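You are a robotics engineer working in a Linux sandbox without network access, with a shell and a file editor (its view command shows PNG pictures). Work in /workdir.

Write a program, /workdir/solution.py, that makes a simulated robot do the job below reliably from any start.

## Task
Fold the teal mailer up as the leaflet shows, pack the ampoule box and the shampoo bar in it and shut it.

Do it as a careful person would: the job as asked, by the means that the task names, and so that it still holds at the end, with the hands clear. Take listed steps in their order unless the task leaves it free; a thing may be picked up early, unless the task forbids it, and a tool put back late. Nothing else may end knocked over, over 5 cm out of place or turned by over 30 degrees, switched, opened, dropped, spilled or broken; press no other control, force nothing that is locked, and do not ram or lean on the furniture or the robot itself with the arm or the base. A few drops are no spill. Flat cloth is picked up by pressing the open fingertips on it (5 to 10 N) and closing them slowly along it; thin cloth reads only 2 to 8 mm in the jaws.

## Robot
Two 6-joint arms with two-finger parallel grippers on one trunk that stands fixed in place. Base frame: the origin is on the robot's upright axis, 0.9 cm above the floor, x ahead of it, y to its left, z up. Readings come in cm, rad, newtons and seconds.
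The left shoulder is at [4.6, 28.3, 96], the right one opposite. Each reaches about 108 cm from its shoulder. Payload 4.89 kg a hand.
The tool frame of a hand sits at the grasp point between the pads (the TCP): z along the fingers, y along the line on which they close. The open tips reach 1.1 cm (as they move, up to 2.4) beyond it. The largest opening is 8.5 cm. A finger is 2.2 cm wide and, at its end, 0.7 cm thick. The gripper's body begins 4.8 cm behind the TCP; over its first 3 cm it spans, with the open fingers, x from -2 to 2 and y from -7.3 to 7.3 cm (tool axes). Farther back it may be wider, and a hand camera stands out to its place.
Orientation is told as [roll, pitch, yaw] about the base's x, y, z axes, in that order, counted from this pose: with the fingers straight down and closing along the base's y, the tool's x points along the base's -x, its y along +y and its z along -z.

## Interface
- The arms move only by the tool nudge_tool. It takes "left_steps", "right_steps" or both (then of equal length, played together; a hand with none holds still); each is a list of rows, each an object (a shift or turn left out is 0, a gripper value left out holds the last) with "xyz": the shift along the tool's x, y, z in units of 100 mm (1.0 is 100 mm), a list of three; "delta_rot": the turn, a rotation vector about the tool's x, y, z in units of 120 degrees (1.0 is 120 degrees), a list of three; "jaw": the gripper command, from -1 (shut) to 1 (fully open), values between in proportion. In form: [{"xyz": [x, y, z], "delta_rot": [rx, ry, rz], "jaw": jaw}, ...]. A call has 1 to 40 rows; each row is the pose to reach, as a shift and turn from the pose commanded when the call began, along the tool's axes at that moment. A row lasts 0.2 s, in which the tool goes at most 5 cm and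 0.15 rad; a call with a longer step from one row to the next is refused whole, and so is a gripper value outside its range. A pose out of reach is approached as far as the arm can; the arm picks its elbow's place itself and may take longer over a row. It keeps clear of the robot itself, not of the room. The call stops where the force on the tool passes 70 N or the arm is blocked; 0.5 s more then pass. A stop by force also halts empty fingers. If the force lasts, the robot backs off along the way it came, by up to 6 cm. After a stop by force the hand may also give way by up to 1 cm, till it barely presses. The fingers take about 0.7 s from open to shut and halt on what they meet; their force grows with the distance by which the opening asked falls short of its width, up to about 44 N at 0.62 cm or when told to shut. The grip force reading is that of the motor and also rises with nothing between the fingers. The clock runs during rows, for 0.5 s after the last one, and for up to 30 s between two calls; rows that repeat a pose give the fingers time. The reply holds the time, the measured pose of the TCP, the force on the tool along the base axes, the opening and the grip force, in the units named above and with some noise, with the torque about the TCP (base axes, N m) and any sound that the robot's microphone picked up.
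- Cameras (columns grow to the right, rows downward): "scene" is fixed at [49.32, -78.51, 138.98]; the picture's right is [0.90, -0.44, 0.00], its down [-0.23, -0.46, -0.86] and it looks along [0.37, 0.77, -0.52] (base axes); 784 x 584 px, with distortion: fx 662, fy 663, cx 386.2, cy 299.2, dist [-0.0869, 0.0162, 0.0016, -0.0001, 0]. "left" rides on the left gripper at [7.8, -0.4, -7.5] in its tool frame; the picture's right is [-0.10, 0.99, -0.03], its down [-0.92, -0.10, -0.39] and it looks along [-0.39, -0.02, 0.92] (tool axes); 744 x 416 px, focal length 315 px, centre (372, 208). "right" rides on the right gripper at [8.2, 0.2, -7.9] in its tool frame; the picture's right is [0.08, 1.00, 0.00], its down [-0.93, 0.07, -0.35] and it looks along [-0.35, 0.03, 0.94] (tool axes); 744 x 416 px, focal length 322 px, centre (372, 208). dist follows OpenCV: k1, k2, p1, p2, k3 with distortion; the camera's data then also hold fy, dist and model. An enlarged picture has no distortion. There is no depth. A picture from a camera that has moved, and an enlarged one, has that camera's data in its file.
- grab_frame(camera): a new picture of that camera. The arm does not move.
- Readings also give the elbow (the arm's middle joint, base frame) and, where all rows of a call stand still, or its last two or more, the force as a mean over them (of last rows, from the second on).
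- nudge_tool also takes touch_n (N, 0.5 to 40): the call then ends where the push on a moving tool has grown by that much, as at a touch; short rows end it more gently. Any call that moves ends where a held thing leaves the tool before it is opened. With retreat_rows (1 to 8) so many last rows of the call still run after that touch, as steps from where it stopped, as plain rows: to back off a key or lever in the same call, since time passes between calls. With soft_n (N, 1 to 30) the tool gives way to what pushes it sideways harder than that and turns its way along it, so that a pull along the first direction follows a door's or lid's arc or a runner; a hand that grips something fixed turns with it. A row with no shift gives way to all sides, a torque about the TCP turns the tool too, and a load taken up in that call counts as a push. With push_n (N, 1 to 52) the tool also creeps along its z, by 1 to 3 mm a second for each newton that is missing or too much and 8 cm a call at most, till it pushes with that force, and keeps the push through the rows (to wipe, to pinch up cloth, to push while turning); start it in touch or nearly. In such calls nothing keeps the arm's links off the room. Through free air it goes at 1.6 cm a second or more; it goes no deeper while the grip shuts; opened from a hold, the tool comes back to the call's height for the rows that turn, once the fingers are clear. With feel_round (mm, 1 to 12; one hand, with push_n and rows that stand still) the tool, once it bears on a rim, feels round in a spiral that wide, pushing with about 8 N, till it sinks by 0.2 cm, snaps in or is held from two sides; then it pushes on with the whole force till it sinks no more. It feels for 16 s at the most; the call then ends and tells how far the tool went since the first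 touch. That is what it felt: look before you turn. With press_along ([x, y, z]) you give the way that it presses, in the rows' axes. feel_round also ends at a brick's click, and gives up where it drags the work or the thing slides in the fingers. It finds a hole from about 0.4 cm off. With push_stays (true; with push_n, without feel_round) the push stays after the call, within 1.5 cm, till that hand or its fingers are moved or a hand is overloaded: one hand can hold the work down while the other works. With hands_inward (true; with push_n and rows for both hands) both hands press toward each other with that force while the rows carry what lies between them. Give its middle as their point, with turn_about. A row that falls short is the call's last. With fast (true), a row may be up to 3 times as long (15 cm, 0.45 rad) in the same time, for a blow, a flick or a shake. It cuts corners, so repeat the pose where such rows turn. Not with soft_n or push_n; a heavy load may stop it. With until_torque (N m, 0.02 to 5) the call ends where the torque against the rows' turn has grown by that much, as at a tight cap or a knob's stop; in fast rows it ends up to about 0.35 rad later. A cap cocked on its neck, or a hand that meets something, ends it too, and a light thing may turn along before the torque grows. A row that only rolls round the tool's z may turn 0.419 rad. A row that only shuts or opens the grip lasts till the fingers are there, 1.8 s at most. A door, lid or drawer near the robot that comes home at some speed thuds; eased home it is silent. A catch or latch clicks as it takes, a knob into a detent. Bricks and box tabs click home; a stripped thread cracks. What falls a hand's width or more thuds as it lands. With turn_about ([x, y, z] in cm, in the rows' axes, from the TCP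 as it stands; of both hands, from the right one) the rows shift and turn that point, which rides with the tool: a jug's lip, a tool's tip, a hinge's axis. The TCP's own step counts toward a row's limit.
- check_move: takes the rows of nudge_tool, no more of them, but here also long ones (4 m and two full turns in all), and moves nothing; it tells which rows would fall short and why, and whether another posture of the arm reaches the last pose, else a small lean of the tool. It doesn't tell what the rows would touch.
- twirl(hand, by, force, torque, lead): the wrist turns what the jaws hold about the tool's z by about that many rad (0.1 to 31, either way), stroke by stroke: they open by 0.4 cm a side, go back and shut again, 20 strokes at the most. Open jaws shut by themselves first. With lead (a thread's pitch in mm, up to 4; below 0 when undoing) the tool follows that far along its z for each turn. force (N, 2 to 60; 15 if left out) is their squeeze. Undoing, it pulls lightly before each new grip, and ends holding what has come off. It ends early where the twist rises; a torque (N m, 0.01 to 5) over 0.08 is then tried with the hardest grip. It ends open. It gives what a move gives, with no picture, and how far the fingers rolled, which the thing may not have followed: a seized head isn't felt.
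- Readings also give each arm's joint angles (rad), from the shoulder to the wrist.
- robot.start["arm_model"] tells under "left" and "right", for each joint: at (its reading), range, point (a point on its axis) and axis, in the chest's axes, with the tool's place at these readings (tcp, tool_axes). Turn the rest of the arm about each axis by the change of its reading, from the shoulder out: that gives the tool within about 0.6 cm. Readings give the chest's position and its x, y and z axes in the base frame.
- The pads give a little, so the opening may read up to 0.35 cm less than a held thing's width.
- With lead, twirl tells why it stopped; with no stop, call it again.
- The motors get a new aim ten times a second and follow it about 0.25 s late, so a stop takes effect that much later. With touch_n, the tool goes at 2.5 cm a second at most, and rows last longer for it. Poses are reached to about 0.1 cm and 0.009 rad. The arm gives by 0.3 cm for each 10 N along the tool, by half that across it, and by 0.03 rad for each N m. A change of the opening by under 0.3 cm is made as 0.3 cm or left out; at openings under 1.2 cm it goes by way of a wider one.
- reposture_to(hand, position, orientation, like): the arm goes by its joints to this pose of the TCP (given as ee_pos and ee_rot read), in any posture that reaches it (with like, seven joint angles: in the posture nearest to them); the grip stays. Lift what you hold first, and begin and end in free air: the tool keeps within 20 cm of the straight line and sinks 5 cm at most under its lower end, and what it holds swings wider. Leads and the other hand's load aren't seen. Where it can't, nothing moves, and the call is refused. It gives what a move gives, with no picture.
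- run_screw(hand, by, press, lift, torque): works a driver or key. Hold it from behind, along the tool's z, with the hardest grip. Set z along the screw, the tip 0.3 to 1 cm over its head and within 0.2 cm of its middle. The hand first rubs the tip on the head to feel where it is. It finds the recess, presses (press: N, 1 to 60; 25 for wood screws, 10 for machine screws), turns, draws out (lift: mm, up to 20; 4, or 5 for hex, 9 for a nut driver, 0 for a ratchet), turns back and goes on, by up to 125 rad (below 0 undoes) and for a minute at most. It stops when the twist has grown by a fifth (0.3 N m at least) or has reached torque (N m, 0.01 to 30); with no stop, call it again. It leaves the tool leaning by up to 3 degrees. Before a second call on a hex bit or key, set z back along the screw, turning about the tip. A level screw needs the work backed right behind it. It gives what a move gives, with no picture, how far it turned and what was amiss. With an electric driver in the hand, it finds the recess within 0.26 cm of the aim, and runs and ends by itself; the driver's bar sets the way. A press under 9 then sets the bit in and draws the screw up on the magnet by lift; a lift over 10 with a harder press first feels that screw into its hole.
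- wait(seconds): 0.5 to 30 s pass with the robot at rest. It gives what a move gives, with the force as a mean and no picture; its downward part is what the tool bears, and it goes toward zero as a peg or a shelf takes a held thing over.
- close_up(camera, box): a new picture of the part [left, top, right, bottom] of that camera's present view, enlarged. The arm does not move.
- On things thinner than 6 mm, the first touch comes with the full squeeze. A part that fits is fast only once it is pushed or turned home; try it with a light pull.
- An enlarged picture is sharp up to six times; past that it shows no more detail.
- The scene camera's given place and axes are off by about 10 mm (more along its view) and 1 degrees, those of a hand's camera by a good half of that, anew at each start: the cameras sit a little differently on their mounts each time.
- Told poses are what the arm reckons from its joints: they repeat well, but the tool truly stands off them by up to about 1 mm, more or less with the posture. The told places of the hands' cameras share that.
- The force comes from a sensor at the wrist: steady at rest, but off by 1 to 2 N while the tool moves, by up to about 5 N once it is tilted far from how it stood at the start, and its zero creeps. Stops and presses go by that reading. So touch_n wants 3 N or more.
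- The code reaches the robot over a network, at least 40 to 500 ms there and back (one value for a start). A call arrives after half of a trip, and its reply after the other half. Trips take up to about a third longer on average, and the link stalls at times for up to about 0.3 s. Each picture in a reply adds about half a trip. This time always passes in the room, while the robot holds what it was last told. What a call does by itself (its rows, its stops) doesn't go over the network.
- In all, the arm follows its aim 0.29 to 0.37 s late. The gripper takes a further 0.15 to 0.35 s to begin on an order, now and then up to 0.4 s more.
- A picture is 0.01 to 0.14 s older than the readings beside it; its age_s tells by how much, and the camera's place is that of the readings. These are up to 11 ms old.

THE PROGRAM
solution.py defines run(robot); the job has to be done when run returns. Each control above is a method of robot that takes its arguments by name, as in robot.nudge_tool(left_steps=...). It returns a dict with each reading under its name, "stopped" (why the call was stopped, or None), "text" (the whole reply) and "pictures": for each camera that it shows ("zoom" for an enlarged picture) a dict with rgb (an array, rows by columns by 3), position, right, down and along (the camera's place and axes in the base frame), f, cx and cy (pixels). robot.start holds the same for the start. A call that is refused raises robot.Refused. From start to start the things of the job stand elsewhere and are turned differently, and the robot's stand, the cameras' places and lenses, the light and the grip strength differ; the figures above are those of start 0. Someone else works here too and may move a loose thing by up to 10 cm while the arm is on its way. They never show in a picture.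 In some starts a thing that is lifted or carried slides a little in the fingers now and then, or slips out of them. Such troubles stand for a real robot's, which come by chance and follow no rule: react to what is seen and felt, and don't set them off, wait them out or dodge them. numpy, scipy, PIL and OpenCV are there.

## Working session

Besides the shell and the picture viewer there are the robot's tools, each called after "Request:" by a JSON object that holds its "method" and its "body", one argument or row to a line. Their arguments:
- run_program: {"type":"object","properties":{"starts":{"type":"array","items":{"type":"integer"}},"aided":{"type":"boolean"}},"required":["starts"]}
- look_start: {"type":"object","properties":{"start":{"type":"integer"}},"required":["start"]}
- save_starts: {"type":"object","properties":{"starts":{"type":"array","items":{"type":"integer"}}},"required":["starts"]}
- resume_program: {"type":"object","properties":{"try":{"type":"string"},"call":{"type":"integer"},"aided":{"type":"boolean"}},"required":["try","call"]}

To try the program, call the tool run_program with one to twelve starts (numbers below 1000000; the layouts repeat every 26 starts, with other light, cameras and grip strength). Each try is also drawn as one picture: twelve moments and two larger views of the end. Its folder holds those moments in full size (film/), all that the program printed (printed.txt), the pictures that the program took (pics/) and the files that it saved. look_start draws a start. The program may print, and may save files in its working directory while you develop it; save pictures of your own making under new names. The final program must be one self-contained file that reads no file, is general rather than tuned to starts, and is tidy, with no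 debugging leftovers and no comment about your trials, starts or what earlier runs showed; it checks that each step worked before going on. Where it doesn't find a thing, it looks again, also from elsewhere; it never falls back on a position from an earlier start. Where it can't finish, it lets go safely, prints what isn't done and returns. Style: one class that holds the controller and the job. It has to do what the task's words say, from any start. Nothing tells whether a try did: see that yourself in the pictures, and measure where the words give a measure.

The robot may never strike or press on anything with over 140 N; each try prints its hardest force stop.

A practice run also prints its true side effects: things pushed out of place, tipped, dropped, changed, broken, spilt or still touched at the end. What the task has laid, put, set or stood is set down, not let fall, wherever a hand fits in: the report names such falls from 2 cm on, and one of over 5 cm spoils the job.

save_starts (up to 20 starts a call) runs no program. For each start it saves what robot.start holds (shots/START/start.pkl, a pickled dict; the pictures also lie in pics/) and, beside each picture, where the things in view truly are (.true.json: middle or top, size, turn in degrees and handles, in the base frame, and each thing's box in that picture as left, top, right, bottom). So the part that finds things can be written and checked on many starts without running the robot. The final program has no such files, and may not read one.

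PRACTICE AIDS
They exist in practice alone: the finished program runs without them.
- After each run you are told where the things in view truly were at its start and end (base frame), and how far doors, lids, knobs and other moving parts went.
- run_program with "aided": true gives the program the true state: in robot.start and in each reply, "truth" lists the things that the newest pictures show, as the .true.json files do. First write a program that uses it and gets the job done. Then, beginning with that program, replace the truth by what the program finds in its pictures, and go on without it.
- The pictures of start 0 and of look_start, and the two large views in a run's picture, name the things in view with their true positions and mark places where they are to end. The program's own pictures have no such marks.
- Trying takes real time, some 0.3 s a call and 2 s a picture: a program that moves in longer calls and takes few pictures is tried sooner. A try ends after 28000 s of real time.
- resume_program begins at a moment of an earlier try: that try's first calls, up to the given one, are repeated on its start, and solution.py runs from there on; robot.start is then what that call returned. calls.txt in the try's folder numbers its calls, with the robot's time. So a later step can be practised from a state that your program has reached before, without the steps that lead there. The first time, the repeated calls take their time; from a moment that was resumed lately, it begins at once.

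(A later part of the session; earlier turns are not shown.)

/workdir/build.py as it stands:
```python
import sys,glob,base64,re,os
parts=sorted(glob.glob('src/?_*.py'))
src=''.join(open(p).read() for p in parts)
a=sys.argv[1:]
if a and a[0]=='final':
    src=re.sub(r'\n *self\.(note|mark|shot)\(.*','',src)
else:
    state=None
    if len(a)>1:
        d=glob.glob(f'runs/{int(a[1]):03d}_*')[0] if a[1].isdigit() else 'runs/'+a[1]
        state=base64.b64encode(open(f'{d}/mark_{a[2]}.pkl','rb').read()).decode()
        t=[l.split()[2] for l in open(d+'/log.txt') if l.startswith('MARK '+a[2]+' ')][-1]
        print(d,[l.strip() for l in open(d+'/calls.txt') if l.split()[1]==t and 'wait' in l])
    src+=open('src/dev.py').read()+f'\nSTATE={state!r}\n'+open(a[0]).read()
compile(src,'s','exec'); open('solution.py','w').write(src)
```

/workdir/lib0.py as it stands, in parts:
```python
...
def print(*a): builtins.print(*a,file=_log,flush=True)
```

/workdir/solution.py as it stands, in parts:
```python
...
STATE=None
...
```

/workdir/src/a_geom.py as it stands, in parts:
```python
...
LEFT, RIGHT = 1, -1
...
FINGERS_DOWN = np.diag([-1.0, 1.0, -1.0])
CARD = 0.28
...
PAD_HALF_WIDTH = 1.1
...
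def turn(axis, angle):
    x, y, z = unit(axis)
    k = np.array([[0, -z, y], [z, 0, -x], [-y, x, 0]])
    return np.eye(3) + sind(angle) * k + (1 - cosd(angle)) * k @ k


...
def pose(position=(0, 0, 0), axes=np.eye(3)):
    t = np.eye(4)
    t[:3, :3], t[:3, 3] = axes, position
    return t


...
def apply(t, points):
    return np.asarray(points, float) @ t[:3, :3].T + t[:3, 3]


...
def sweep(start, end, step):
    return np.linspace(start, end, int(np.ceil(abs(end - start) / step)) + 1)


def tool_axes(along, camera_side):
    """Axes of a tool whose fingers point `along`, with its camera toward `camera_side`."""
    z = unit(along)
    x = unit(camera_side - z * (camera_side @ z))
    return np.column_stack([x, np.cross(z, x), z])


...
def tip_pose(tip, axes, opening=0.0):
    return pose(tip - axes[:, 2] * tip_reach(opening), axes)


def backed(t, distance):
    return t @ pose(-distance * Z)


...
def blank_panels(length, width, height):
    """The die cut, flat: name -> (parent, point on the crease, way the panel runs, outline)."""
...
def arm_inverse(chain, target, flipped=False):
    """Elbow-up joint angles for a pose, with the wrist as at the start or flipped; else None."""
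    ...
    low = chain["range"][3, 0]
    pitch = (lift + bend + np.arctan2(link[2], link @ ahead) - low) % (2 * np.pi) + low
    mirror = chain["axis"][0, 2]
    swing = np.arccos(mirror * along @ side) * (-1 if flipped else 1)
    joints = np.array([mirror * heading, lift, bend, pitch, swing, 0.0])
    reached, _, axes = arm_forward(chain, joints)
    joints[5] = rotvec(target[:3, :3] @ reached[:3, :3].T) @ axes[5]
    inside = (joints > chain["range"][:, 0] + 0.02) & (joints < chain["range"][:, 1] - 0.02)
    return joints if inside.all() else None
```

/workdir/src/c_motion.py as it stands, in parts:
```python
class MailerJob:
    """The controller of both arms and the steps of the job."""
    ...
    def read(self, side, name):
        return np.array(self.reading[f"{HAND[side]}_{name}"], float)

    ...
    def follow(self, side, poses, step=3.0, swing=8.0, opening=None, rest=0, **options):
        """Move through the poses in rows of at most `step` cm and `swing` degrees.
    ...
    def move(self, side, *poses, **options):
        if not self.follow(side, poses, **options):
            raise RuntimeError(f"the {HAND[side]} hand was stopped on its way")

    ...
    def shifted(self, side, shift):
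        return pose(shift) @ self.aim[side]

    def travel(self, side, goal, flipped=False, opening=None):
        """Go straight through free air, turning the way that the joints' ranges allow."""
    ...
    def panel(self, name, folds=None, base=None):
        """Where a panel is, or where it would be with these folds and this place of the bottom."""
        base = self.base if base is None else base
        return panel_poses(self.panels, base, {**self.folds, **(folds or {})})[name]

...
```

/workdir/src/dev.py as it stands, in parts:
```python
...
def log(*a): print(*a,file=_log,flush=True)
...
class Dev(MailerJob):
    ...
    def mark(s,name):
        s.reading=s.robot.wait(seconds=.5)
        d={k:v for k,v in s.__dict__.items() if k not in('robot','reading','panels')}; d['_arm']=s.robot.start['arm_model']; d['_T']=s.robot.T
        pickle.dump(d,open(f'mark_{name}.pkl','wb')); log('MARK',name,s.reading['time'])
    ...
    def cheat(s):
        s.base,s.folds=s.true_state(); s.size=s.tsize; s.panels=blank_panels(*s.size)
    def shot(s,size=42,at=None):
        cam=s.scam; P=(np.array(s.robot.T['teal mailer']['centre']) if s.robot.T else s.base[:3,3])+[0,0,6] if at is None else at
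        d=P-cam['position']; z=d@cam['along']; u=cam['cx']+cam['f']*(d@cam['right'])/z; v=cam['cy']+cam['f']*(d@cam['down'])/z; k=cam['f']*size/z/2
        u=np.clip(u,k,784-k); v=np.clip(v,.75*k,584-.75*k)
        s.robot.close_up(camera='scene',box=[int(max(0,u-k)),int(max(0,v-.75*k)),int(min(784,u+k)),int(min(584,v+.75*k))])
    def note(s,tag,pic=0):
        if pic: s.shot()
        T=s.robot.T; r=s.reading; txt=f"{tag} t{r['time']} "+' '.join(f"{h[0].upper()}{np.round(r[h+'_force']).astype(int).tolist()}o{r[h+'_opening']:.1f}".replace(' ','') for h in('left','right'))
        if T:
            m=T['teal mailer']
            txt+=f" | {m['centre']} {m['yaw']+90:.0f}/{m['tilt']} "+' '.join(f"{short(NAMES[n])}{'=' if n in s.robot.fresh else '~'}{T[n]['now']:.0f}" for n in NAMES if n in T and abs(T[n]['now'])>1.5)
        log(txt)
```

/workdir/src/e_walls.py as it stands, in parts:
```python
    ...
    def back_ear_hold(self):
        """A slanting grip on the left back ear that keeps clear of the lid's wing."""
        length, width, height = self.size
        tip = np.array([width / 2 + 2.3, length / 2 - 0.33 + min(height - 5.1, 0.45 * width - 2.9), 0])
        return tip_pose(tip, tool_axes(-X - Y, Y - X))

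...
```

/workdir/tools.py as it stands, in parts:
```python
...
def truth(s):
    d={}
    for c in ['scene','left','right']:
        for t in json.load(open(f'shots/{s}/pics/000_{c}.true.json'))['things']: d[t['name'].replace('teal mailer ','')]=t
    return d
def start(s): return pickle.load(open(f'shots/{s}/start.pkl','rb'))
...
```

```bash
cd /workdir && cat > offl.py <<'E'
import numpy as np, pickle, glob
src=''.join(open(p).read() for p in sorted(glob.glob('src/?_*.py')))
src=src.replace("    return joints if inside.all() else None","    global LASTQ; LASTQ=joints\n    return joints if inside.all() else None")
exec(src)
import tools
class FR:
    def __init__(s,n): s.start=tools.start(n)
def job(n):
    j=MailerJob(FR(n)); T=tools.truth(n); m=T['teal mailer']
    j.size=np.array([m['size'][0],m['size'][1],m['size'][1]*.62]); j.panels=blank_panels(*j.size)
    j.base=pose(m['centre'],turn(Z,m['yaw']+90)); return j
E
cat > t2.py <<'E'
from offl import *
import offl
np.set_printoptions(precision=2,suppress=True)
j=job(4); j.bench=pose((62.46,11.67,j.base[2,3]-CARD/2),turn(Z,9.6))
j.base=pose((69.2,23,78),turn(Z,99))
h=j.back_ear_hold()
for fl in (True,False):
  for f in (-1,0,30,60,90,120,143):
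    g=j.panel(('back ear',1),{'back':max(f,0)})@h
    if f<0: g=pose(10*Z)@backed(g,8)
    offl.LASTQ=None
    q=arm_inverse(j.chain[1],g,fl)
    print(fl,f,g[:3,3],g[:3,2],g[:3,0],q is not None,offl.LASTQ)
E
python3 t2.py
```

```text
True -1 [49.34 35.1  88.  ] [ 0.81 -0.59  0.  ] [-0.59 -0.81  0.  ] False None
True 0 [55.81 30.4  78.  ] [ 0.81 -0.59  0.  ] [-0.59 -0.81  0.  ] True [-0.54  0.75  2.44  1.61 -0.4  -1.57]
True 30 [55.9  29.87 80.  ] [ 0.79 -0.49 -0.35] [-0.6  -0.72 -0.35] True [-0.45  0.49  2.3   0.61 -0.66 -2.46]
True 60 [56.13 28.42 81.46] [ 0.75 -0.24 -0.61] [-0.64 -0.46 -0.61] True [-0.18  0.34  2.19  0.25 -1.19 -2.77]
True 90 [56.44 26.45 82.  ] [ 0.7   0.11 -0.71] [-0.7  -0.11 -0.71] True [ 0.14  0.4   2.    0.03 -1.78 -2.93]
True 120 [56.75 24.47 81.46] [ 0.64  0.46 -0.61] [-0.75  0.24 -0.61] False [ 0.38  0.62  1.77 -0.15 -2.3  -3.06]
True 143 [56.94 23.29 80.41] [ 0.61  0.67 -0.43] [-0.79  0.45 -0.43] False [ 0.5   0.83  1.59 -0.25 -2.64  3.1 ]
False -1 [49.34 35.1  88.  ] [ 0.81 -0.59  0.  ] [-0.59 -0.81  0.  ] False None
False 0 [55.81 30.4  78.  ] [ 0.81 -0.59  0.  ] [-0.59 -0.81  0.  ] False [-0.54  1.37  2.15  5.09  0.4   1.57]
False 30 [55.9  29.87 80.  ] [ 0.79 -0.49 -0.35] [-0.6  -0.72 -0.35] True [-0.45  1.07  2.48  4.5   0.66  0.68]
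False 60 [56.13 28.42 81.46] [ 0.75 -0.24 -0.61] [-0.64 -0.46 -0.61] True [-0.18  0.73  2.54  4.12  1.19  0.37]
False 90 [56.44 26.45 82.  ] [ 0.7   0.11 -0.71] [-0.7  -0.11 -0.71] True [0.14 0.6  2.43 3.79 1.78 0.21]
False 120 [56.75 24.47 81.46] [ 0.64  0.46 -0.61] [-0.75  0.24 -0.61] True [0.38 0.69 2.24 3.54 2.3  0.08]
False 143 [56.94 23.29 80.41] [ 0.61  0.67 -0.43] [-0.79  0.45 -0.43] True [ 0.5   0.84  2.1   3.41  2.64 -0.04]
```

View /workdir/runs/010_start4/film.png

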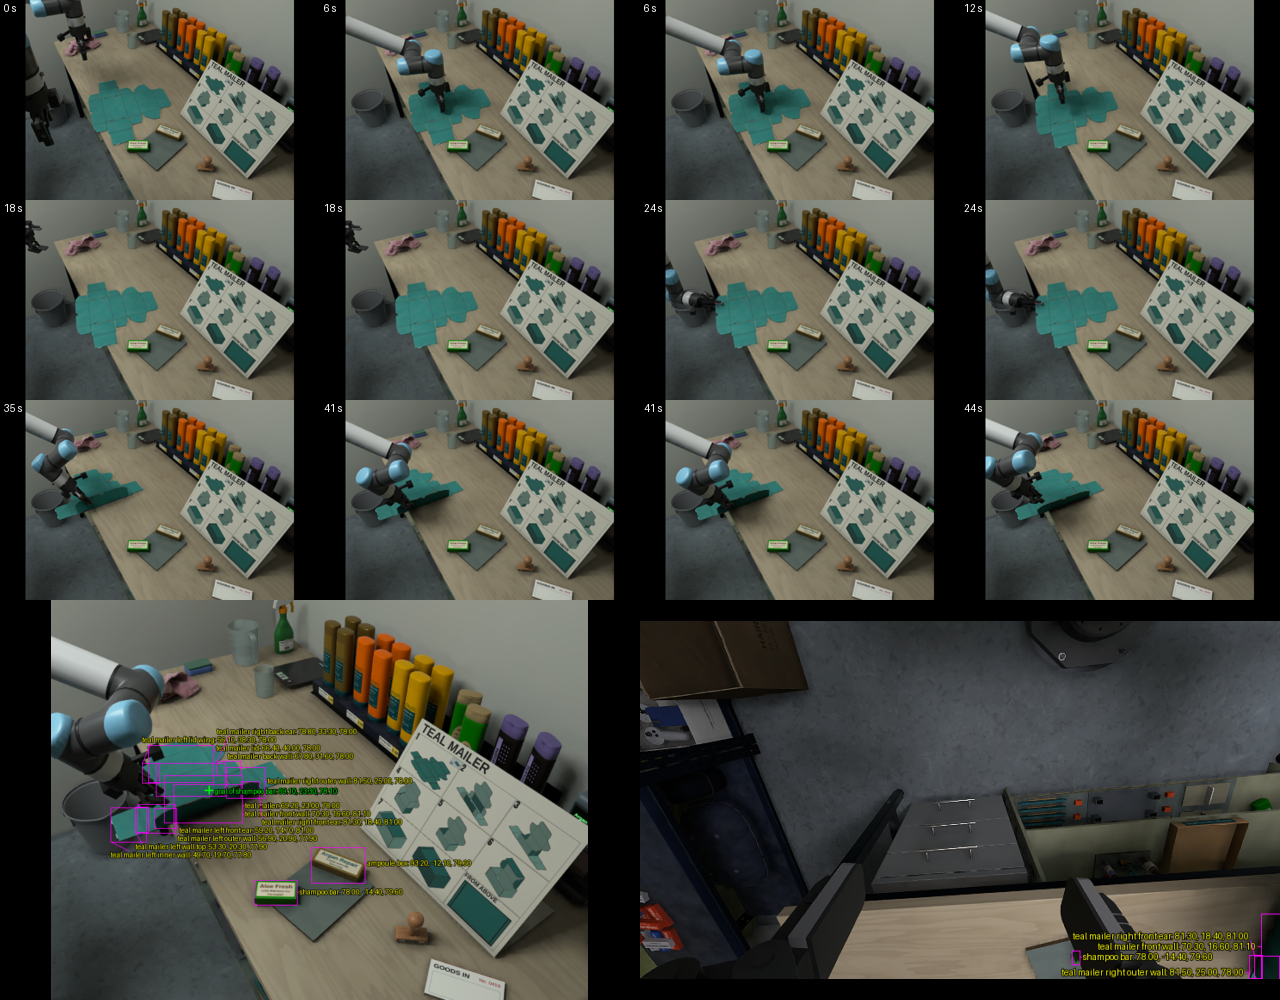

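```bash
cd /workdir && for r in runs/00[3-9]*; do echo == $r; wc -l $r/log.txt $r/printed.txt 2>/dev/null | head -2; done; sed -n '/^def run/,$p' runs/007_start4/solution.py; cut -c1-200 runs/007_start4/log.txt | head -70
```

```text
== runs/003_start4
  28 runs/003_start4/printed.txt
  28 total
== runs/004_start4
  28 runs/004_start4/printed.txt
  28 total
== runs/005_start4
  45 runs/005_start4/printed.txt
  45 total
== runs/006_start4
  38 runs/006_start4/printed.txt
  38 total
== runs/007_start4
  34 runs/007_start4/log.txt
   0 runs/007_start4/printed.txt
== runs/008_start4
  30 runs/008_start4/log.txt
   0 runs/008_start4/printed.txt
== runs/009_start4
  30 runs/009_start4/log.txt
   0 runs/009_start4/printed.txt
def run(robot):
    b=Bot(robot)
    c,X,Y,L,W=b.mf(); H=6.6
    b.go('right',[40,-45,105])
    b.go('left',c+Z*3,frame(-Z,y=Y))
    r=b.go('left',c+Z*0,v=.2,touch_n=3); b.state('touch')
    p,R=b.cmd['left']; print(p)
    b.path('left',[],hold=4,push_n=6); b.state('press'); b.cmd['left']=b.meas('left'); p,R=b.cmd['left']
    b.go('left',p-X*6+Y*3,R,v=.7,push_n=6); b.state('drag'); b.cmd['left']=b.meas('left'); p,R=b.cmd['left']
    b.go('left',p,rot(Z,12)@R,w=.03,push_n=6); b.state('turn'); b.cmd['left']=b.meas('left'); p,R=b.cmd['left']
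    b.go('left',p+Z*10); b.state('up'); b.cmd['left']=b.meas('left')
    c,X,Y,L,W=b.mf()
    piv=c-X*W/2
    b.go('left',piv-X*(H+4)-Y*3+Z*10,frame(X-Z,y=Z),jaw=2); b.state()
    d=rot(Y,8)@X
    b.go('left',piv-X*(H+4)-Y*3+Z*.5,frame(d,y=Z)); b.see()
    print(b.last['left_joint angles'])
    b.go('left',piv-X*(H-1)-Y*3); b.state('in')
    b.grip('left',0); b.state('grip')
    b.go('left',piv-d*(H-1)-Y*3); b.state('aligned')
    for a in (12,10,15,15,30,20,20):
        b.grip('left',0); b.state('grip')
        b.arc('left',piv,Y,a,hold=3); b.state('bent')
        b.grip('left',5); b.path('left',[],hold=3); b.state('free')
        b.zoom(c,50)
    b.r.wait(seconds=10); b.grip('left',8.5); b.state('later')
STOP stopped in row 11 (left hand): the force on the tool changed by as much as was asked; the 
touch t 8.2 F [0.1, -0.3, 0.6] M [0.05, -0.01, 0.01] o 8.53 | [74.2, 13.7, 78.0] -92.0 0  
[74.17 13.7  79.14]
press t 9.7 F [-1.8, 0.4, 6.4] M [0.08, 0.04, 0.02] o 8.56 | [74.2, 13.7, 78.0] -92.0 0  
drag t 12.5 F [3.0, -0.9, 5.8] M [-0.01, 0.17, -0.01] o 8.56 | [69.6, 15.9, 78.0] -94.0 0  
turn t 14.7 F [-0.8, 1.2, 4.4] M [0.03, 0.0, -0.12] o 8.56 | [69.6, 15.9, 78.0] -93.0 0  
up t 16.2 F [-0.3, -0.5, -0.5] M [0.08, -0.05, -0.01] o 8.53 | [69.6, 15.9, 78.0] -93.0 0  
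 t 20.2 F [-1.8, 1.7, 1.5] M [-0.16, -0.04, -0.18] o 1.97 | [69.6, 15.9, 78.0] -93.0 0  
[0.473, 1.218, 0.0, 2.135, 4.76, 1.988, -1.503]
in t 25.3 F [-2.5, 3.4, 3.1] M [-0.09, 0.4, -0.49] o 1.97 | [69.6, 15.9, 78.0] -93.0 0  
grip t 26.9 F [-1.5, 3.5, 13.3] M [-0.05, -0.33, -0.5] o 0.41 | [69.6, 15.9, 78.0] -93.0 0  fw=4.5
aligned t 28.0 F [-2.6, 3.1, 3.5] M [-0.07, 0.23, -0.49] o 0.27 | [69.5, 15.9, 78.0] -93.0 0  fw=7.6
grip t 29.1 F [-2.6, 3.5, 3.1] M [-0.06, 0.2, -0.49] o 0.27 | [69.5, 15.9, 78.0] -93.0 0  fw=7.5
bent t 30.9 F [-2.2, 3.3, 4.2] M [-0.12, -0.14, -0.44] o 0.32 | [69.6, 15.8, 78.1] -93.0 1  bw=1.4 fw=17.5
free t 34.2 F [-2.6, 2.8, 2.1] M [-0.14, 0.17, -0.38] o 5.0 | [69.7, 15.8, 78.0] -93.0 0  fw=5.0
grip t 36.3 F [-1.9, 2.9, 4.2] M [-0.11, -0.19, -0.42] o 0.27 | [70.0, 15.8, 78.0] -93.0 0  fw=18.6
bent t 38.1 F [-2.6, 3.4, 4.2] M [-0.19, -0.3, -0.4] o 0.27 | [70.0, 15.9, 78.0] -93.0 0  fw=28.4
free t 41.2 F [-2.2, 2.5, 2.6] M [-0.18, 0.17, -0.33] o 5.05 | [70.4, 15.8, 78.0] -93.0 0  fw=11.1
grip t 43.1 F [-1.5, 2.4, 4.0] M [-0.2, -0.41, -0.3] o 0.41 | [70.9, 15.9, 78.0] -93.0 0  fw=26.0
bent t 45.0 F [-0.8, 1.4, 5.9] M [-0.25, -0.55, -0.26] o 0.57 | [71.0, 15.9, 78.0] -93.0 0  fw=36.2
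free t 48.6 F [-1.6, 1.8, 1.9] M [-0.19, 0.02, -0.19] o 4.97 | [71.9, 15.8, 78.0] -93.0 0  fw=15.9
grip t 50.7 F [-1.7, 1.8, 1.8] M [-0.18, 0.0, -0.18] o 0.0 | [73.4, 15.8, 78.0] -92.0 0  fw=15.8
bent t 52.8 F [-1.5, 1.4, 1.0] M [-0.18, -0.14, -0.11] o 0.0 | [73.4, 15.8, 78.0] -92.0 0  fw=15.8
free t 56.0 F [-1.5, 1.2, 1.0] M [-0.15, -0.13, -0.1] o 5.05 | [73.4, 15.8, 78.0] -92.0 0  fw=15.8
grip t 57.8 F [-1.4, 1.3, 1.1] M [-0.17, -0.1, -0.1] o 0.0 | [73.4, 15.8, 78.0] -92.0 0  fw=15.8
bent t 60.2 F [0.3, -0.4, 0.5] M [0.05, 0.03, 0.0] o 0.0 | [73.4, 15.8, 78.0] -92.0 0  fw=15.8
free t 63.5 F [0.2, -0.2, 0.4] M [0.03, 0.02, 0.0] o 5.0 | [73.4, 15.8, 78.0] -92.0 0  fw=15.8
grip t 65.4 F [-0.1, -0.1, 0.4] M [0.02, -0.01, 0.0] o 0.0 | [73.4, 15.8, 78.0] -92.0 0  fw=15.8
bent t 67.6 F [0.5, -0.9, -0.5] M [0.13, 0.1, -0.06] o 0.0 | [73.4, 15.8, 78.0] -92.0 0  fw=15.8
free t 70.9 F [0.8, -0.9, -0.7] M [0.12, 0.15, -0.05] o 4.97 | [73.4, 15.8, 78.0] -92.0 0  fw=15.8
grip t 73.0 F [1.0, -0.9, -0.8] M [0.12, 0.18, -0.05] o 0.0 | [73.4, 15.8, 78.0] -92.0 0  fw=15.8
bent t 75.2 F [1.9, -1.2, -0.4] M [0.15, 0.25, -0.12] o 0.0 | [73.4, 15.8, 78.0] -92.0 0  fw=15.8
free t 78.5 F [1.9, -1.3, -0.6] M [0.15, 0.26, -0.13] o 5.05 | [73.4, 15.8, 78.0] -92.0 0  fw=15.8
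later t 90.9 F [1.9, -1.2, -0.3] M [0.14, 0.24, -0.12] o 8.53 | [73.4, 15.8, 78.0] -92.0 0  fw=15.8
```

```bash
cd /workdir && for r in runs/008* runs/009*; do sed -n '/^def run/,$p' $r/solution.py; sed -E 's/ o [0-9.]+ \| \[[^]]*\]//' $r/log.txt | cut -c1-150; done
```

```text
def run(robot):
    b=Bot(robot)
    c,X,Y,L,W=b.mf(); H=6.6
    piv=c-X*W/2
    zr=unit(-Z+Y*.7)
    Rr=frame(zr,y=X); 
    from_=b.cmd['right'][1]
    if Rr[:,0]@Z<0: Rr=Rr@rot([0,0,1],180)
    def hold(x):
        tip=c+X*x-Y*5
        b.path('right',[(tip+Z*12-zr*2.4,Rr),(tip+Z*1.6-zr*2.4,Rr)],jaw=0,w=.14); b.cmd['right']=b.meas('right')
        b.go('right',tip-zr*2.4-Z*.3,v=.15,touch_n=8); b.go('right',b.cmd['right'][0]-Z*.5); b.state('held','right')
    hold(1.0)
    def pose(a,r=5.3):
        u=rot(Y,a)@-X; n=rot(Y,a)@Z
        tilt=np.clip(a-60,10,70) if a>70 else 10
        d=rot(Y,tilt)@X
        R=frame(d,y=Z)
        corners=[R@np.array([0,sy*.75,2.4]) for sy in(-1,1)]
        k=max(corners,key=lambda v:v@n)
        return piv+u*r-n*.14-k+Y*5,R
    p,R=b.cmd['left']; b.go('left',p-X*5); b.grip('left',0)
    p,R=pose(10); b.go('left',p-X*4,R); b.cmd['left']=b.meas('left')
    p,R=pose(17); b.go('left',p-Z*.4,R); b.state('under')
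    cur=17
    def to(a):
        nonlocal cur
        r=b.path('left',[pose(x) for x in np.linspace(cur,a,int(abs(a-cur)/5)+2)[1:]],hold=3); cur=a
    for a in (45,60,75,90,90,105,120,135,150,165,175):
        if a==120:
            b.go('right',b.meas('right')[0]+Z*4); hold(7)
        to(a); b.state('bent %d'%a)
        if a in(90,150): b.zoom(c,50)
        back=max(17,a*.35)
        to(back); b.state('   free')
    b.r.wait(seconds=20); to(cur); b.state('later')
STOP stopped in row 11 (right hand): the force on the tool changed by as much as was asked; the
held t 58.4 F [-1.9, -0.4, 9.5] M [-0.02, 0.01, 0.05] -93.0 0  fw=15.9
NOTE ['left hand out of reach, approached as far as the arm can: row 6 (row 6: joint 4 at its end (1 is at the shoulder); short by 1.2 cm and 0.087 ra
SHORT [ 0.03240036 -1.05005861  0.49938793]
under t 64.7 F [-8.1, 3.1, 4.4] M [-0.11, 0.26, -0.48] -93.0 0  fw=17.9
bent 45 t 67.3 F [-5.1, 5.5, -0.1] M [-0.11, 0.36, -0.54] -94.0 1  fw=40.0 rbe=1.0 row=1.1
   free t 69.8 F [-2.8, 2.4, 5.9] M [-0.1, 0.34, -0.49] -93.0 0  fw=21.0 rbe=1.1 row=0.7
bent 60 t 73.0 F [-5.5, 5.0, 0.4] M [-0.09, 0.28, -0.36] -94.0 0  fw=54.1 rbe=1.1 row=0.7
   free t 76.0 F [-1.9, 3.7, 2.9] M [-0.12, 0.37, -0.53] -94.0 0  fw=25.1 rbe=1.1 row=0.7
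bent 75 t 79.5 F [-5.8, 5.7, 0.3] M [-0.14, 0.28, -0.51] -96.0 0  fw=65.0 rbe=1.1 row=0.7
   free t 82.9 F [-2.4, 3.4, 2.9] M [-0.1, 0.36, -0.49] -96.0 0  fw=31.4 rbe=1.1 row=0.7
bent 90 t 86.9 F [-4.3, 3.6, -0.4] M [-0.16, 0.14, -0.34] -99.0 0  fw=73.5 rbe=1.1
   free t 90.9 F [-3.3, 3.3, 3.2] M [-0.09, 0.38, -0.47] -98.0 0  fw=37.0 rbe=1.1 rlw=0.8 row=0.8
bent 90 t 94.7 F [-4.0, 3.0, -0.5] M [-0.16, 0.11, -0.3] -100.0 0  fw=71.5 rbe=1.1 rlw=0.8
   free t 98.5 F [-2.4, 3.2, 2.6] M [-0.09, 0.31, -0.46] -100.0 0  fw=38.1 rbe=1.1 rlw=0.8
bent 105 t 102.9 F [-4.9, 2.9, 1.5] M [-0.19, -0.04, -0.23] -104.0 0  fw=77.4 rbe=1.1 rlw=0.8
   free t 107.1 F [-2.6, 3.3, 2.7] M [-0.07, 0.34, -0.46] -104.0 0  fw=40.9 rbe=1.1 rlw=0.8
STOP stopped in row 12 (right hand): the force on the tool changed by as much as was asked; the
held t 114.5 F [0.2, 2.0, 8.9] M [0.05, 0.0, 0.04] -104.0 0  fw=40.9 rbe=1.1 rlw=0.8
bent 120 t 119.3 F [-4.4, 1.9, 1.4] M [-0.22, -0.12, -0.15] -107.0 3  bw=2.8 fw=82.4 rbe=1.1 rlw=0.8
   free t 123.8 F [-2.8, 3.3, 2.7] M [-0.09, 0.33, -0.48] -107.0 0  fw=43.8 rbe=1.1 rlw=0.8
bent 135 t 129.0 F [-4.5, 0.8, 1.8] M [-0.09, -0.15, -0.06] -109.0 0  fw=93.8 rbe=1.1 rlw=0.8
   free t 134.0 F [-2.6, 3.9, 2.1] M [-0.12, 0.26, -0.57] -109.0 0  fw=49.0 rbe=1.1 rlw=0.8
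bent 150 t 139.6 F [-4.9, 0.1, 4.2] M [-0.06, -0.12, -0.05] -110.0 0  fw=107.2 rbe=1.1 rlw=0.8
   free t 145.1 F [-2.5, 4.0, 2.8] M [-0.1, 0.35, -0.58] -110.0 0  fw=56.2 rbe=1.1 rlw=0.8
bent 165 t 151.0 F [-4.5, -0.2, 4.7] M [-0.2, -0.03, -0.12] -113.0 0  fw=132.5 rbe=1.1 rlw=0.8
   free t 156.8 F [-2.7, 4.0, 2.8] M [-0.11, 0.35, -0.59] -113.0 0  fw=68.3 rbe=1.1 rlw=0.8
bent 175 t 162.9 F [-3.5, 1.8, 10.1] M [-0.13, -0.1, -0.04] -116.0 0  fw=134.2 rbe=1.1 rlw=0.8
   free t 168.9 F [-2.3, 3.5, 2.6] M [-0.11, 0.33, -0.51] -117.0 0  fw=73.2 rbe=1.1 rlw=0.8
later t 191.1 F [-2.5, 3.9, 2.3] M [-0.11, 0.29, -0.57] -117.0 0  fw=73.2 rbe=1.1 rlw=0.8
def run(robot):
    b=Bot(robot)
    c,X,Y,L,W=b.mf(); H=6.6
    piv=c-X*W/2
    b.go('right',b.meas('right')[0]+Z*5); b.cmd['right']=b.meas('right')
    zr=unit(-Z+Y*.7)
    Rr=frame(zr,y=X); 
    if Rr[:,0]@Z<0: Rr=Rr@rot([0,0,1],180)
    tip=c+X*11-Y*1
    b.path('right',[(tip+Z*6-zr*1.1,Rr),(tip+Z*1.6-zr*1.1,Rr)],jaw=8.5,w=.14); b.cmd['right']=b.meas('right')
    b.go('right',tip-zr*1.1-Z*.3,v=.15,touch_n=8); b.go('right',b.cmd['right'][0]-Z*.8); b.state('held','right')
    def pose(a,r=5.3):
        u=rot(Y,a)@-X; n=rot(Y,a)@Z
        tilt=np.clip(a-60,25,70) 
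        d=rot(Y,tilt)@X
        R=frame(d,y=Z)
        corners=[R@np.array([0,sy*.75,2.4]) for sy in(-1,1)]
        k=max(corners,key=lambda v:v@n)
        return piv+u*r-n*.14-k+Y*1,R
    p,R=b.cmd['left']; b.go('left',p-X*5)
    p,R=pose(60); b.go('left',p-X*4,R); b.cmd['left']=b.meas('left')
    cur=60
    def to(a):
        nonlocal cur
        r=b.path('left',[pose(x) for x in np.linspace(cur,a,int(abs(a-cur)/7)+2)[1:]],hold=2); cur=a
    for a,t in ((130,0),(130,0),(130,0),(130,5),(130,30),(130,30),(140,0),(150,0),(160,0),(170,0),(178,0)):
        to(a); b.state('bent %d %d'%(a,t))
        if t: b.last=robot.wait(seconds=t); b.state('   waited')
        if a in(150,170): b.zoom(c,35)
        to(60); b.state('   free')
    b.r.wait(seconds=30); to(cur); b.state('later')
STOP stopped in row 12 (right hand): the force on the tool changed by as much as was asked; the
held t 197.9 F [0.9, -0.4, 12.6] M [-0.08, 0.2, 0.06] -117.0 0  fw=73.2 rbe=1.1 rlw=0.8
NOTE ['left hand out of reach, approached as far as the arm can: row 2 (row 2: joint 4 at its end (1 is at the shoulder); short by 1.4 cm and 0.0 rad)
SHORT [ 1.14503262 -0.6399525   0.06      ]
bent 130 0 t 204.4 F [-2.2, 2.9, 0.6] M [-0.09, -0.03, -0.03] -117.0 1  bw=1.1 fw=128.5 rbe=1.1 rlw=0.8
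   free t 207.8 F [-1.8, 2.2, 1.7] M [-0.06, 0.1, -0.18] -117.0 0  fw=73.4 rbe=1.1 rlw=0.8
bent 130 0 t 211.1 F [-1.9, 2.2, 1.5] M [-0.01, 0.02, -0.04] -117.0 2  bw=1.6 fw=128.0 rbe=1.1 rlw=0.8
   free t 214.5 F [-1.6, 2.5, 1.7] M [-0.07, 0.12, -0.25] -117.0 0  fw=73.4 rbe=1.1 rlw=0.8
bent 130 0 t 217.8 F [-1.9, 1.8, 0.7] M [0.01, -0.04, -0.01] -117.0 1  bw=1.4 fw=127.8 rbe=1.1 rlw=0.8
   free t 221.2 F [-1.0, 1.9, 1.6] M [-0.03, 0.15, -0.2] -117.0 0  fw=73.4 rbe=1.1 rlw=0.8
bent 130 5 t 224.6 F [-2.1, 1.4, 0.9] M [0.03, -0.08, -0.01] -117.0 1  bw=1.3 fw=128.3 rbe=1.1 rlw=0.8
   waited t 230.1 F [-2.6, 1.2, 0.9] M [-0.01, -0.08, -0.03] -117.0 1  bw=1.3 fw=128.3 rbe=1.1 rlw=0.8
   free t 233.5 F [-1.1, 2.0, 1.5] M [-0.05, 0.11, -0.19] -117.0 0  fw=73.7 rbe=1.1 rlw=0.8
bent 130 30 t 236.8 F [-2.0, 2.0, 1.7] M [-0.03, 0.01, -0.04] -117.0 1  bw=1.1 fw=127.6 rbe=1.1 rlw=0.8
   waited t 267.4 F [-2.2, 1.3, 1.5] M [-0.03, 0.01, -0.04] -117.0 1  bw=1.1 fw=127.6 rbe=1.1 rlw=0.8
   free t 270.8 F [-0.8, 2.1, 1.0] M [-0.1, 0.07, -0.24] -117.0 0  fw=73.7 rbe=1.1 rlw=0.8
bent 130 30 t 274.1 F [-2.0, 1.7, 1.3] M [0.03, 0.02, -0.02] -117.0 1  bw=1.2 fw=127.2 rbe=1.1 rlw=0.8
   waited t 304.7 F [-2.0, 1.1, 1.2] M [0.02, 0.03, 0.01] -117.0 1  bw=1.2 fw=127.2 rbe=1.1 rlw=0.8
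   free t 308.1 F [-1.4, 1.6, 1.4] M [-0.02, 0.08, -0.11] -117.0 0  fw=73.7 rbe=1.0 rlw=0.8
bent 140 0 t 311.6 F [-4.2, 3.5, 1.3] M [-0.02, -0.03, 0.0] -117.0 1  bw=1.0 fw=136.2 lfe=-1.8 rbe=1.0 rfe=-1.8 rlw=0.8
   free t 315.2 F [-1.1, 1.9, 0.8] M [-0.09, 0.04, -0.2] -117.0 0  fw=76.5 lfe=-1.3 rbe=1.0 rfe=-1.3 rlw=0.8
bent 150 0 t 320.2 F [-8.6, 5.6, 9.4] M [-0.01, -0.04, -0.03] -117.0 0  fw=141.7 lfe=-8.7 rbe=1.0 rfe=-8.7 rlw=0.7
   free t 325.4 F [-1.4, 3.2, 1.0] M [-0.14, 0.04, -0.31] -117.0 0  fw=80.4 lfe=-1.1 rbe=1.0 rfe=-1.1 rlw=0.7
bent 160 0 t 329.6 F [-10.1, 6.1, 9.4] M [0.02, -0.03, -0.06] -118.0 0  fw=145.6 lfe=-23.1 rbe=1.1 rfe=-23.1 rlw=0.7
   free t 333.7 F [-1.0, 2.1, 1.1] M [-0.08, 0.09, -0.22] -118.0 0  fw=82.7 lfe=-8.2 rbe=1.1 rfe=-8.2 rlw=0.7
bent 170 0 t 338.1 F [-13.2, 7.6, 13.5] M [-0.02, 0.08, -0.11] -119.0 0  fw=148.4 lfe=-31.4 rbe=1.1 rfe=-31.4 rlw=0.7
   free t 342.6 F [-1.4, 1.8, 1.2] M [-0.06, 0.07, -0.16] -119.0 0  fw=85.2 lfe=-13.7 rbe=1.1 rfe=-13.7 rlw=0.7
bent 178 0 t 348.3 F [-11.5, 6.3, 18.2] M [-0.16, 0.06, -0.15] -119.0 0  fw=153.6 lfe=-50.5 rbe=1.1 rfe=-50.5 rlw=0.7
   free t 354.1 F [-1.7, 2.5, 1.3] M [-0.11, 0.05, -0.22] -119.0 0  fw=88.0 lfe=-28.0 rbe=1.1 rfe=-28.0 rlw=0.7
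later t 386.0 F [-1.7, 2.7, 1.2] M [-0.12, 0.03, -0.24] -119.0 0  fw=88.0 lfe=-27.9 rbe=1.0 rfe=-27.9 rlw=0.7
```

```bash
cd /workdir
python3 -c "
import tools,numpy as np
T=tools.truth(4); print(list(T)); print(T['shampoo bar'])
for s in range(26):
    T=tools.truth(s); m=T['teal mailer']; a=T.get('ampoule box'); b=T.get('shampoo bar'); k=T.get('kit board')
    f=lambda t:'(%3.0f %3.0f)'%tuple(t['centre'][:2]) if t else 'None'
    d=lambda t,y:np.hypot(t['centre'][0]-6,t['centre'][1]-y) if t else 0
    print(s,f(m),'%3.0f'%(m['yaw']+90),'dR %.0f'%d(m,-42),'board',f(k),'amp',f(a),'%.0f/%.0f'%(d(a,42),d(a,-42)),'bar',f(b),'%.0f/%.0f'%(d(b,42),d(b,-42)),'L,W',m['size'][:2],'spare W %.1f'%(m['size'][1]-a['size'][1]-b['size'][1]),'spareL %.1f'%(m['size'][0]-a['size'][0]-b['size'][1]))
"
```

```text
['teal mailer', 'ampoule box', 'inside', 'shampoo bar', 'left front ear', 'left wall top', 'left inner wall', 'left outer wall', 'front wall', 'left back ear', 'back wall', 'left lid wing', 'right front ear', 'right outer wall', 'lid', 'right back ear']
{'name': 'shampoo bar', 'centre': [78.0, -14.4, 79.6], 'size': [8.7, 4.7, 2.1], 'yaw': -22.0, 'tilt': 0, 'foot_top_z': [78.6, 80.7], 'box': [397, 289, 450, 345]}
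0 ( 77  16) -32 dR 92 board ( 80 -20) amp ( 87 -25) 106/83 bar ( 72 -17) 88/71 L,W [19.4, 10.6] spare W 1.9 spareL 3.9
1 ( 74  -1) -20 dR 79 board ( 73 -34) amp ( 78 -30) 102/73 bar ( 66 -36) 98/60 L,W [18.3, 11.8] spare W 3.3 spareL 3.4
2 ( 72  35)  39 dR 101 board None amp ( 97   1) 100/101 bar ( 86  -8) 94/87 L,W [20.2, 10.7] spare W 2.4 spareL 5.3
3 ( 77  15)  24 dR 91 board ( 79 -17) amp ( 84 -16) 97/82 bar ( 71 -16) 88/70 L,W [17.7, 11.9] spare W 3.7 spareL 3.1
4 ( 74  14)  -2 dR 88 board None amp ( 93 -12) 103/92 bar ( 78 -14) 91/77 L,W [18.2, 10.8] spare W 1.8 spareL 2.2
5 ( 71  39)  14 dR 103 board None amp ( 92   1) 95/96 bar ( 71   2) 76/78 L,W [19.2, 11.6] spare W 2.4 spareL 3.0
6 ( 72   9)  25 dR 83 board None amp ( 86 -23) 104/83 bar ( 72 -24) 93/68 L,W [17.3, 11.3] spare W 2.6 spareL 2.3
7 ( 79  30)  29 dR 103 board None amp ( 97   6) 97/103 bar ( 85   2) 88/90 L,W [19.3, 11.1] spare W 2.2 spareL 3.6
8 ( 73  12) -21 dR 86 board ( 74 -26) amp ( 84 -22) 101/80 bar ( 66 -22) 87/63 L,W [18.1, 10.7] spare W 1.9 spareL 2.3
9 ( 78  18)  -1 dR 94 board None amp ( 88 -25) 106/84 bar ( 81 -14) 94/80 L,W [17.1, 10.9] spare W 2.0 spareL 1.7
10 ( 77  40)  16 dR 108 board None amp ( 96  12) 95/105 bar ( 86   0) 90/91 L,W [20.4, 10.7] spare W 2.1 spareL 4.7
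11 ( 73   8)  15 dR 84 board None amp ( 88 -35) 113/83 bar ( 78 -38) 107/72 L,W [19.5, 10.4] spare W 2.2 spareL 5.0
12 ( 65  42)  52 dR 102 board None amp ( 90  -1) 94/93 bar ( 76   1) 81/82 L,W [19.4, 11.0] spare W 2.0 spareL 3.1
13 ( 71  17)  11 dR 88 board ( 82 -15) amp ( 90 -18) 104/87 bar ( 73 -10) 85/74 L,W [17.4, 11.7] spare W 2.9 spareL 2.0
14 ( 71  12)  15 dR 84 board None amp ( 85 -14) 97/84 bar ( 66 -17) 84/65 L,W [17.6, 10.6] spare W 1.4 spareL 1.2
15 ( 71  21) -14 dR 90 board None amp ( 88 -22) 104/84 bar ( 74 -12) 87/74 L,W [20.1, 11.9] spare W 2.7 spareL 3.9
16 ( 76   0)  25 dR 82 board ( 78 -37) amp ( 83 -45) 116/77 bar ( 70 -34) 100/64 L,W [19.6, 11.8] spare W 3.0 spareL 3.6
17 ( 79  21)  -8 dR 96 board None amp ( 93 -13) 103/91 bar ( 78 -16) 93/77 L,W [20.3, 10.7] spare W 2.2 spareL 5.2
18 ( 77  28)   6 dR 100 board ( 91  -6) amp ( 98 -14) 107/96 bar ( 86   1) 90/91 L,W [19.4, 11.3] spare W 2.0 spareL 2.8
19 ( 74  11) -18 dR 86 board ( 75 -28) amp ( 85 -26) 104/80 bar ( 66 -34) 97/60 L,W [18.8, 10.9] spare W 2.2 spareL 3.0
20 ( 71  26)  29 dR 94 board None amp ( 90  -3) 95/93 bar ( 74  -8) 85/76 L,W [19.8, 10.4] spare W 1.9 spareL 4.5
21 ( 76  19) -15 dR 93 board None amp ( 86 -22) 103/83 bar ( 76 -16) 91/75 L,W [18.9, 11.0] spare W 2.6 spareL 4.0
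22 ( 73  38)  14 dR 104 board ( 82   5) amp ( 90   4) 93/96 bar ( 72   7) 75/83 L,W [18.7, 11.9] spare W 2.9 spareL 3.1
23 ( 71  30)   1 dR 97 board ( 79  -3) amp ( 86   5) 88/93 bar ( 74  -8) 84/76 L,W [19.1, 11.7] spare W 2.4 spareL 2.4
24 ( 74  24)   5 dR 95 board ( 79 -14) amp ( 85 -17) 98/83 bar ( 69  -7) 80/72 L,W [18.6, 11.3] spare W 2.1 spareL 2.6
25 ( 78  44)  24 dR 112 board None amp ( 94  13) 92/104 bar ( 82   4) 84/89 L,W [19.8, 11.7] spare W 3.1 spareL 4.5
```

```bash
cd /workdir && python3 -c "
import tools
print(tools.truth(4)['inside'])" && cat > x2.py <<'E'
def press(j,side,spot,axes,opening,force):
    t=tip_pose(spot,axes,opening)
    j.travel(side,pose(6*Z)@t,opening=opening)
    j.move(side,pose(1.2*Z)@t)
    j.follow(side,[pose(-.5*Z)@t],step=.15,touch_n=4)
    z=j.aim[side][2,3]
    j.move(side,j.shifted(side,-Z*force*.03),step=.3,rest=2)
    return z
def edge_lift(j,side,hinge,way,r,pre,angles,lean=lambda a:0):
    B=j.base; way=B[:3,:3]@way; hinge=apply(B,hinge); ax=np.cross(way,Z)
    def at(a,pre,low=0):
        axes=turn(ax,-lean(a))@tool_axes(-Z,way)
        edge=hinge+turn(ax,a)@(way*(r-pre)-Z*CARD/2)
        return tip_pose(edge+axes[:,0]*PAD_HALF_WIDTH+axes[:,2]*low,axes)
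    j.travel(side,pose(6*Z)@at(0,-.6),opening=0)
    j.move(side,pose(.5*Z)@at(0,-.6))
    j.follow(side,[pose(-.4*Z)@at(0,-.6)],step=.08,touch_n=3); j.note('down %.2f'%(j.aim[side][2,3]-at(0,0)[2,3]))
    j.move(side,at(0,-.6,-.03)); j.note('free')
    j.move(side,at(0,pre,-.03),step=.2); j.note('edge',1)
    a0=0
    for a in angles:
        j.move(side,*[at(x,pre,0) for x in sweep(a0,a,3)[1:]],step=1); a0=a; j.note('lift %d'%a)
    j.shot()
def run(robot):
    j=Dev(robot,STATE); Dev.locate=Dev.cheat; j.cheat(); log(j.size); L,W,H=j.size
    B=j.base; Rb=B[:3,:3]
    j.travel(LEFT,pose((55,30,105),FINGERS_DOWN))
    press(j,RIGHT,apply(B,(0,-L/2-H-3,CARD/2)),Rb@tool_axes(-Z+.4*Y,-Y),7,22); j.note('held')
    j.mark('held')
    edge_lift(j,LEFT,(0,L/2,0),Y,2*H+.38,.15,(5,10,20))
    j.move(LEFT,j.shifted(LEFT,Rb@(4*Y)),j.shifted(LEFT,Rb@(4*Y)+15*Z)); j.note('off'); j.cheat()
    edge_lift(j,LEFT,(-W/2,4,0),-X,H,.1,(5,10,20,30,45,60))
    j.move(LEFT,j.shifted(LEFT,Rb@(-5*X)),j.shifted(LEFT,Rb@(-5*X)+15*Z)); j.note('off'); j.cheat()
    edge_lift(j,LEFT,(W/2+H+.57*W,L/2-1.12,0),Y,H-.95,.1,(10,20,30,45,60))
E
python3 build.py x2.py
```

```text
{'name': 'teal mailer inside', 'top': [74.6, 13.6, 78.1], 'size': [13.8, 8.1], 'yaw': -92.0}
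```

Request:
{"method": "run_program", "body": {
  "starts": [4],
  "aided": true
}}

```text
start 4: the program ran to its end; ended at 69 s after 43 calls; force stops 0; side effects: order box right inner is still touched; picture: runs/011_start4/film.png
truly, at the start (base frame, cm): teal mailer middle [74.2, 13.7, 78.0], turned -92.0 degrees; ampoule box middle [93.2, -12.1, 79.6], turned -48.0 degrees; teal mailer inside top [74.6, 13.6, 78.1], turned -92.0 degrees; shampoo bar middle [78.0, -14.4, 79.6], turned -22.0 degrees; teal mailer left front ear middle [66.1, 25.2, 78.0], turned to -0.0 degrees (shut 90.0, open 0.0); teal mailer left wall top middle [74.9, 29.8, 78.0], turned to 0.0 degrees (shut 90.0, open 0.0); teal mailer left inner wall middle [75.1, 33.4, 78.0], turned to 0.0 degrees (shut 90.0, open 0.0); teal mailer left outer wall middle [74.7, 26.1, 78.0], turned to -0.0 degrees (shut 90.0, open 0.0); teal mailer front wall middle [65.5, 14.0, 78.0], turned to 0.0 degrees (shut 90.0, open 0.0); teal mailer left back ear middle [83.3, 24.5, 78.0], turned to 0.0 degrees (shut 90.0, open 0.0); teal mailer back wall middle [82.9, 13.3, 78.0], turned to -0.0 degrees (shut 90.0, open 0.0); teal mailer left lid wing middle [91.9, 23.3, 78.0], turned to 0.0 degrees (shut 90.0, open 0.0); teal mailer right front ear middle [65.1, 2.8, 78.0], turned to -0.0 degrees (shut 90.0, open 0.0); teal mailer right outer wall middle [73.7, 1.2, 78.0], turned to -0.0 degrees (shut 90.0, open 0.0); teal mailer lid middle [91.5, 12.9, 78.0], turned to -0.0 degrees (shut 90.0, open 0.0); teal mailer right back ear middle [82.3, 2.1, 78.0], turned to 0.0 degrees (shut 90.0, open 0.0)
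truly, at the end (base frame, cm): teal mailer middle [74.4, 13.3, 78.0], turned -93.0 degrees; ampoule box middle [93.2, -12.1, 79.6], turned -48.0 degrees; teal mailer inside top [74.8, 13.3, 78.1], turned -93.0 degrees; shampoo bar middle [78.0, -14.4, 79.6], turned -22.0 degrees; teal mailer right inner wall middle [73.3, -6.4, 78.0], turned to 0.0 degrees (shut 90.0, open 0.0); teal mailer right wall top middle [73.5, -2.8, 78.0], turned to -0.0 degrees (shut 90.0, open 0.0); teal mailer right outer wall middle [73.7, 0.9, 78.0], turned to -0.0 degrees (shut 90.0, open 0.0); teal mailer left lid wing middle [92.2, 22.8, 78.0], turned to 0.4 degrees (shut 90.0, open 0.0); teal mailer right back ear middle [82.4, 1.7, 78.0], turned to 0.0 degrees (shut 90.0, open 0.0); teal mailer right front ear middle [65.2, 2.6, 78.0], turned to 0.0 degrees (shut 90.0, open 0.0); teal mailer left back ear middle [83.6, 24.0, 78.0], turned to 0.0 degrees (shut 90.0, open 0.0); teal mailer lid middle [91.7, 12.4, 78.0], turned to 0.0 degrees (shut 90.0, open 0.0); teal mailer tuck flap middle [99.9, 12.0, 78.0], turned to -0.0 degrees (shut 90.0, open 0.0); teal mailer back wall middle [83.1, 12.9, 78.0], turned to -0.0 degrees (shut 90.0, open 0.0); kit board middle [87.0, -16.7, 78.2], turned -65.0 degrees; teal mailer right lid wing middle [91.1, 2.0, 78.0], turned to 0.0 degrees (shut 90.0, open 0.0)
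truly, parts that move: teal mailer left front ear turns from 90 (shut) to 0 (open) degrees: -0 at the start, -0 to -0 on the way, 0 at the end; teal mailer left wall top turns from 90 (shut) to 0 (open) degrees: 0 at the start, 0 to 1.8 on the way, 0.9 at the end; teal mailer left inner wall turns from 90 (shut) to 0 (open) degrees: 0 at the start, 0 to 1.6 on the way, 1.1 at the end; teal mailer left outer wall turns from 90 (shut) to 0 (open) degrees: -0 at the start, -0 to 2.9 on the way, 0 at the end; teal mailer front wall turns from 90 (shut) to 0 (open) degrees: 0 at the start, 0 to 0 on the way, -0 at the end; teal mailer left back ear turns from 90 (shut) to 0 (open) degrees: 0 at the start, 0 to 0 on the way, 0 at the end; teal mailer back wall turns from 90 (shut) to 0 (open) degrees: -0 at the start, -0 to -0 on the way, -0 at the end; teal mailer left lid wing turns from 90 (shut) to 0 (open) degrees: 0 at the start, 0 to 0.4 on the way, 0.4 at the end
```

```bash
cd /workdir && ./lg 50
```

```text
runs/011_start4
[18.2        10.8         6.62125555]
held t10.1 L[1,0,0]o8.5 R[0,0,11]o7.2 | [74.2, 13.7, 78.0] -2/0 
MARK held 11.2
down -0.08 t19.2 L[0,1,0]o0.0 R[-1,0,2]o7.0 | [74.2, 13.7, 78.0] -2/0 
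free t20.2 L[0,1,0]o0.0 R[0,-1,2]o7.0 | [74.2, 13.7, 78.0] -2/0 
edge t21.7 L[0,2,0]o0.0 R[0,-2,2]o7.0 | [74.2, 13.5, 78.0] -2/0 
lift 5 t23.0 L[1,2,0]o0.0 R[0,-1,3]o7.0 | [74.2, 13.5, 78.0] -2/0 Lo=3 Lt=2 Li=2
lift 10 t24.2 L[1,0,0]o0.0 R[0,-1,2]o7.0 | [74.2, 13.5, 78.0] -2/0 
lift 20 t25.8 L[0,0,-1]o0.0 R[0,-1,2]o7.0 | [74.2, 13.5, 78.0] -2/0 
off t28.1 L[0,0,0]o0.0 R[0,0,2]o7.0 | [74.2, 13.5, 78.0] -2/0 
down -0.08 t36.1 L[0,0,0]o0.0 R[1,0,1]o7.0 | [74.2, 13.5, 78.0] -2/0 
free t37.1 L[0,0,0]o0.0 R[0,0,0]o7.0 | [74.2, 13.5, 78.0] -2/0 
edge t38.7 L[0,0,0]o0.0 R[0,0,0]o7.0 | [74.4, 13.4, 78.0] -3/0 
lift 5 t40.0 L[0,0,0]o0.0 R[0,0,1]o7.0 | [74.4, 13.4, 78.0] -3/0 
lift 10 t41.1 L[1,0,0]o0.0 R[0,0,0]o7.0 | [74.4, 13.4, 78.0] -3/0 
lift 20 t42.7 L[0,0,-1]o0.0 R[0,0,1]o7.0 | [74.4, 13.4, 78.0] -3/0 
lift 30 t44.2 L[0,0,0]o0.0 R[0,0,0]o7.0 | [74.4, 13.4, 78.0] -3/0 
lift 45 t46.1 L[0,0,0]o0.0 R[0,0,0]o7.0 | [74.4, 13.4, 78.0] -3/0 
lift 60 t47.9 L[0,-1,0]o0.0 R[0,0,0]o7.0 | [74.4, 13.4, 78.0] -3/0 
off t50.2 L[1,-1,0]o0.0 R[0,0,0]o7.0 | [74.4, 13.4, 78.0] -3/0 
down -0.11 t58.2 L[0,0,1]o0.0 R[0,0,0]o7.0 | [74.4, 13.4, 78.0] -3/0 
free t59.2 L[0,0,0]o0.0 R[0,0,0]o7.0 | [74.4, 13.4, 78.0] -3/0 
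edge t60.7 L[0,1,0]o0.0 R[0,0,0]o7.0 | [74.4, 13.3, 78.0] -3/0 
lift 10 t62.4 L[0,-1,0]o0.0 R[0,0,0]o7.0 | [74.4, 13.3, 78.0] -3/0 
lift 20 t64.0 L[0,0,0]o0.0 R[0,0,0]o7.0 | [74.4, 13.3, 78.0] -3/0 
lift 30 t65.6 L[0,0,0]o0.0 R[0,0,0]o7.0 | [74.4, 13.3, 78.0] -3/0 
lift 45 t67.3 L[0,0,0]o0.0 R[0,0,0]o7.0 | [74.4, 13.3, 78.0] -3/0 
lift 60 t69.1 L[1,0,0]o0.0 R[0,0,0]o7.0 | [74.4, 13.3, 78.0] -3/0 
```

```bash
cd /workdir && ./zm 2 560 4 && sed -i 's/^    j.move(side,j.shifted(side,-Z\*force\*.03),step=.3,rest=2)/    j.follow(side,[],rest=10,push_n=force,push_stays=True,press_along=(-axes[2]).tolist())/' x2.py && python3 build.py x2.py
```

```text
(no output)
```

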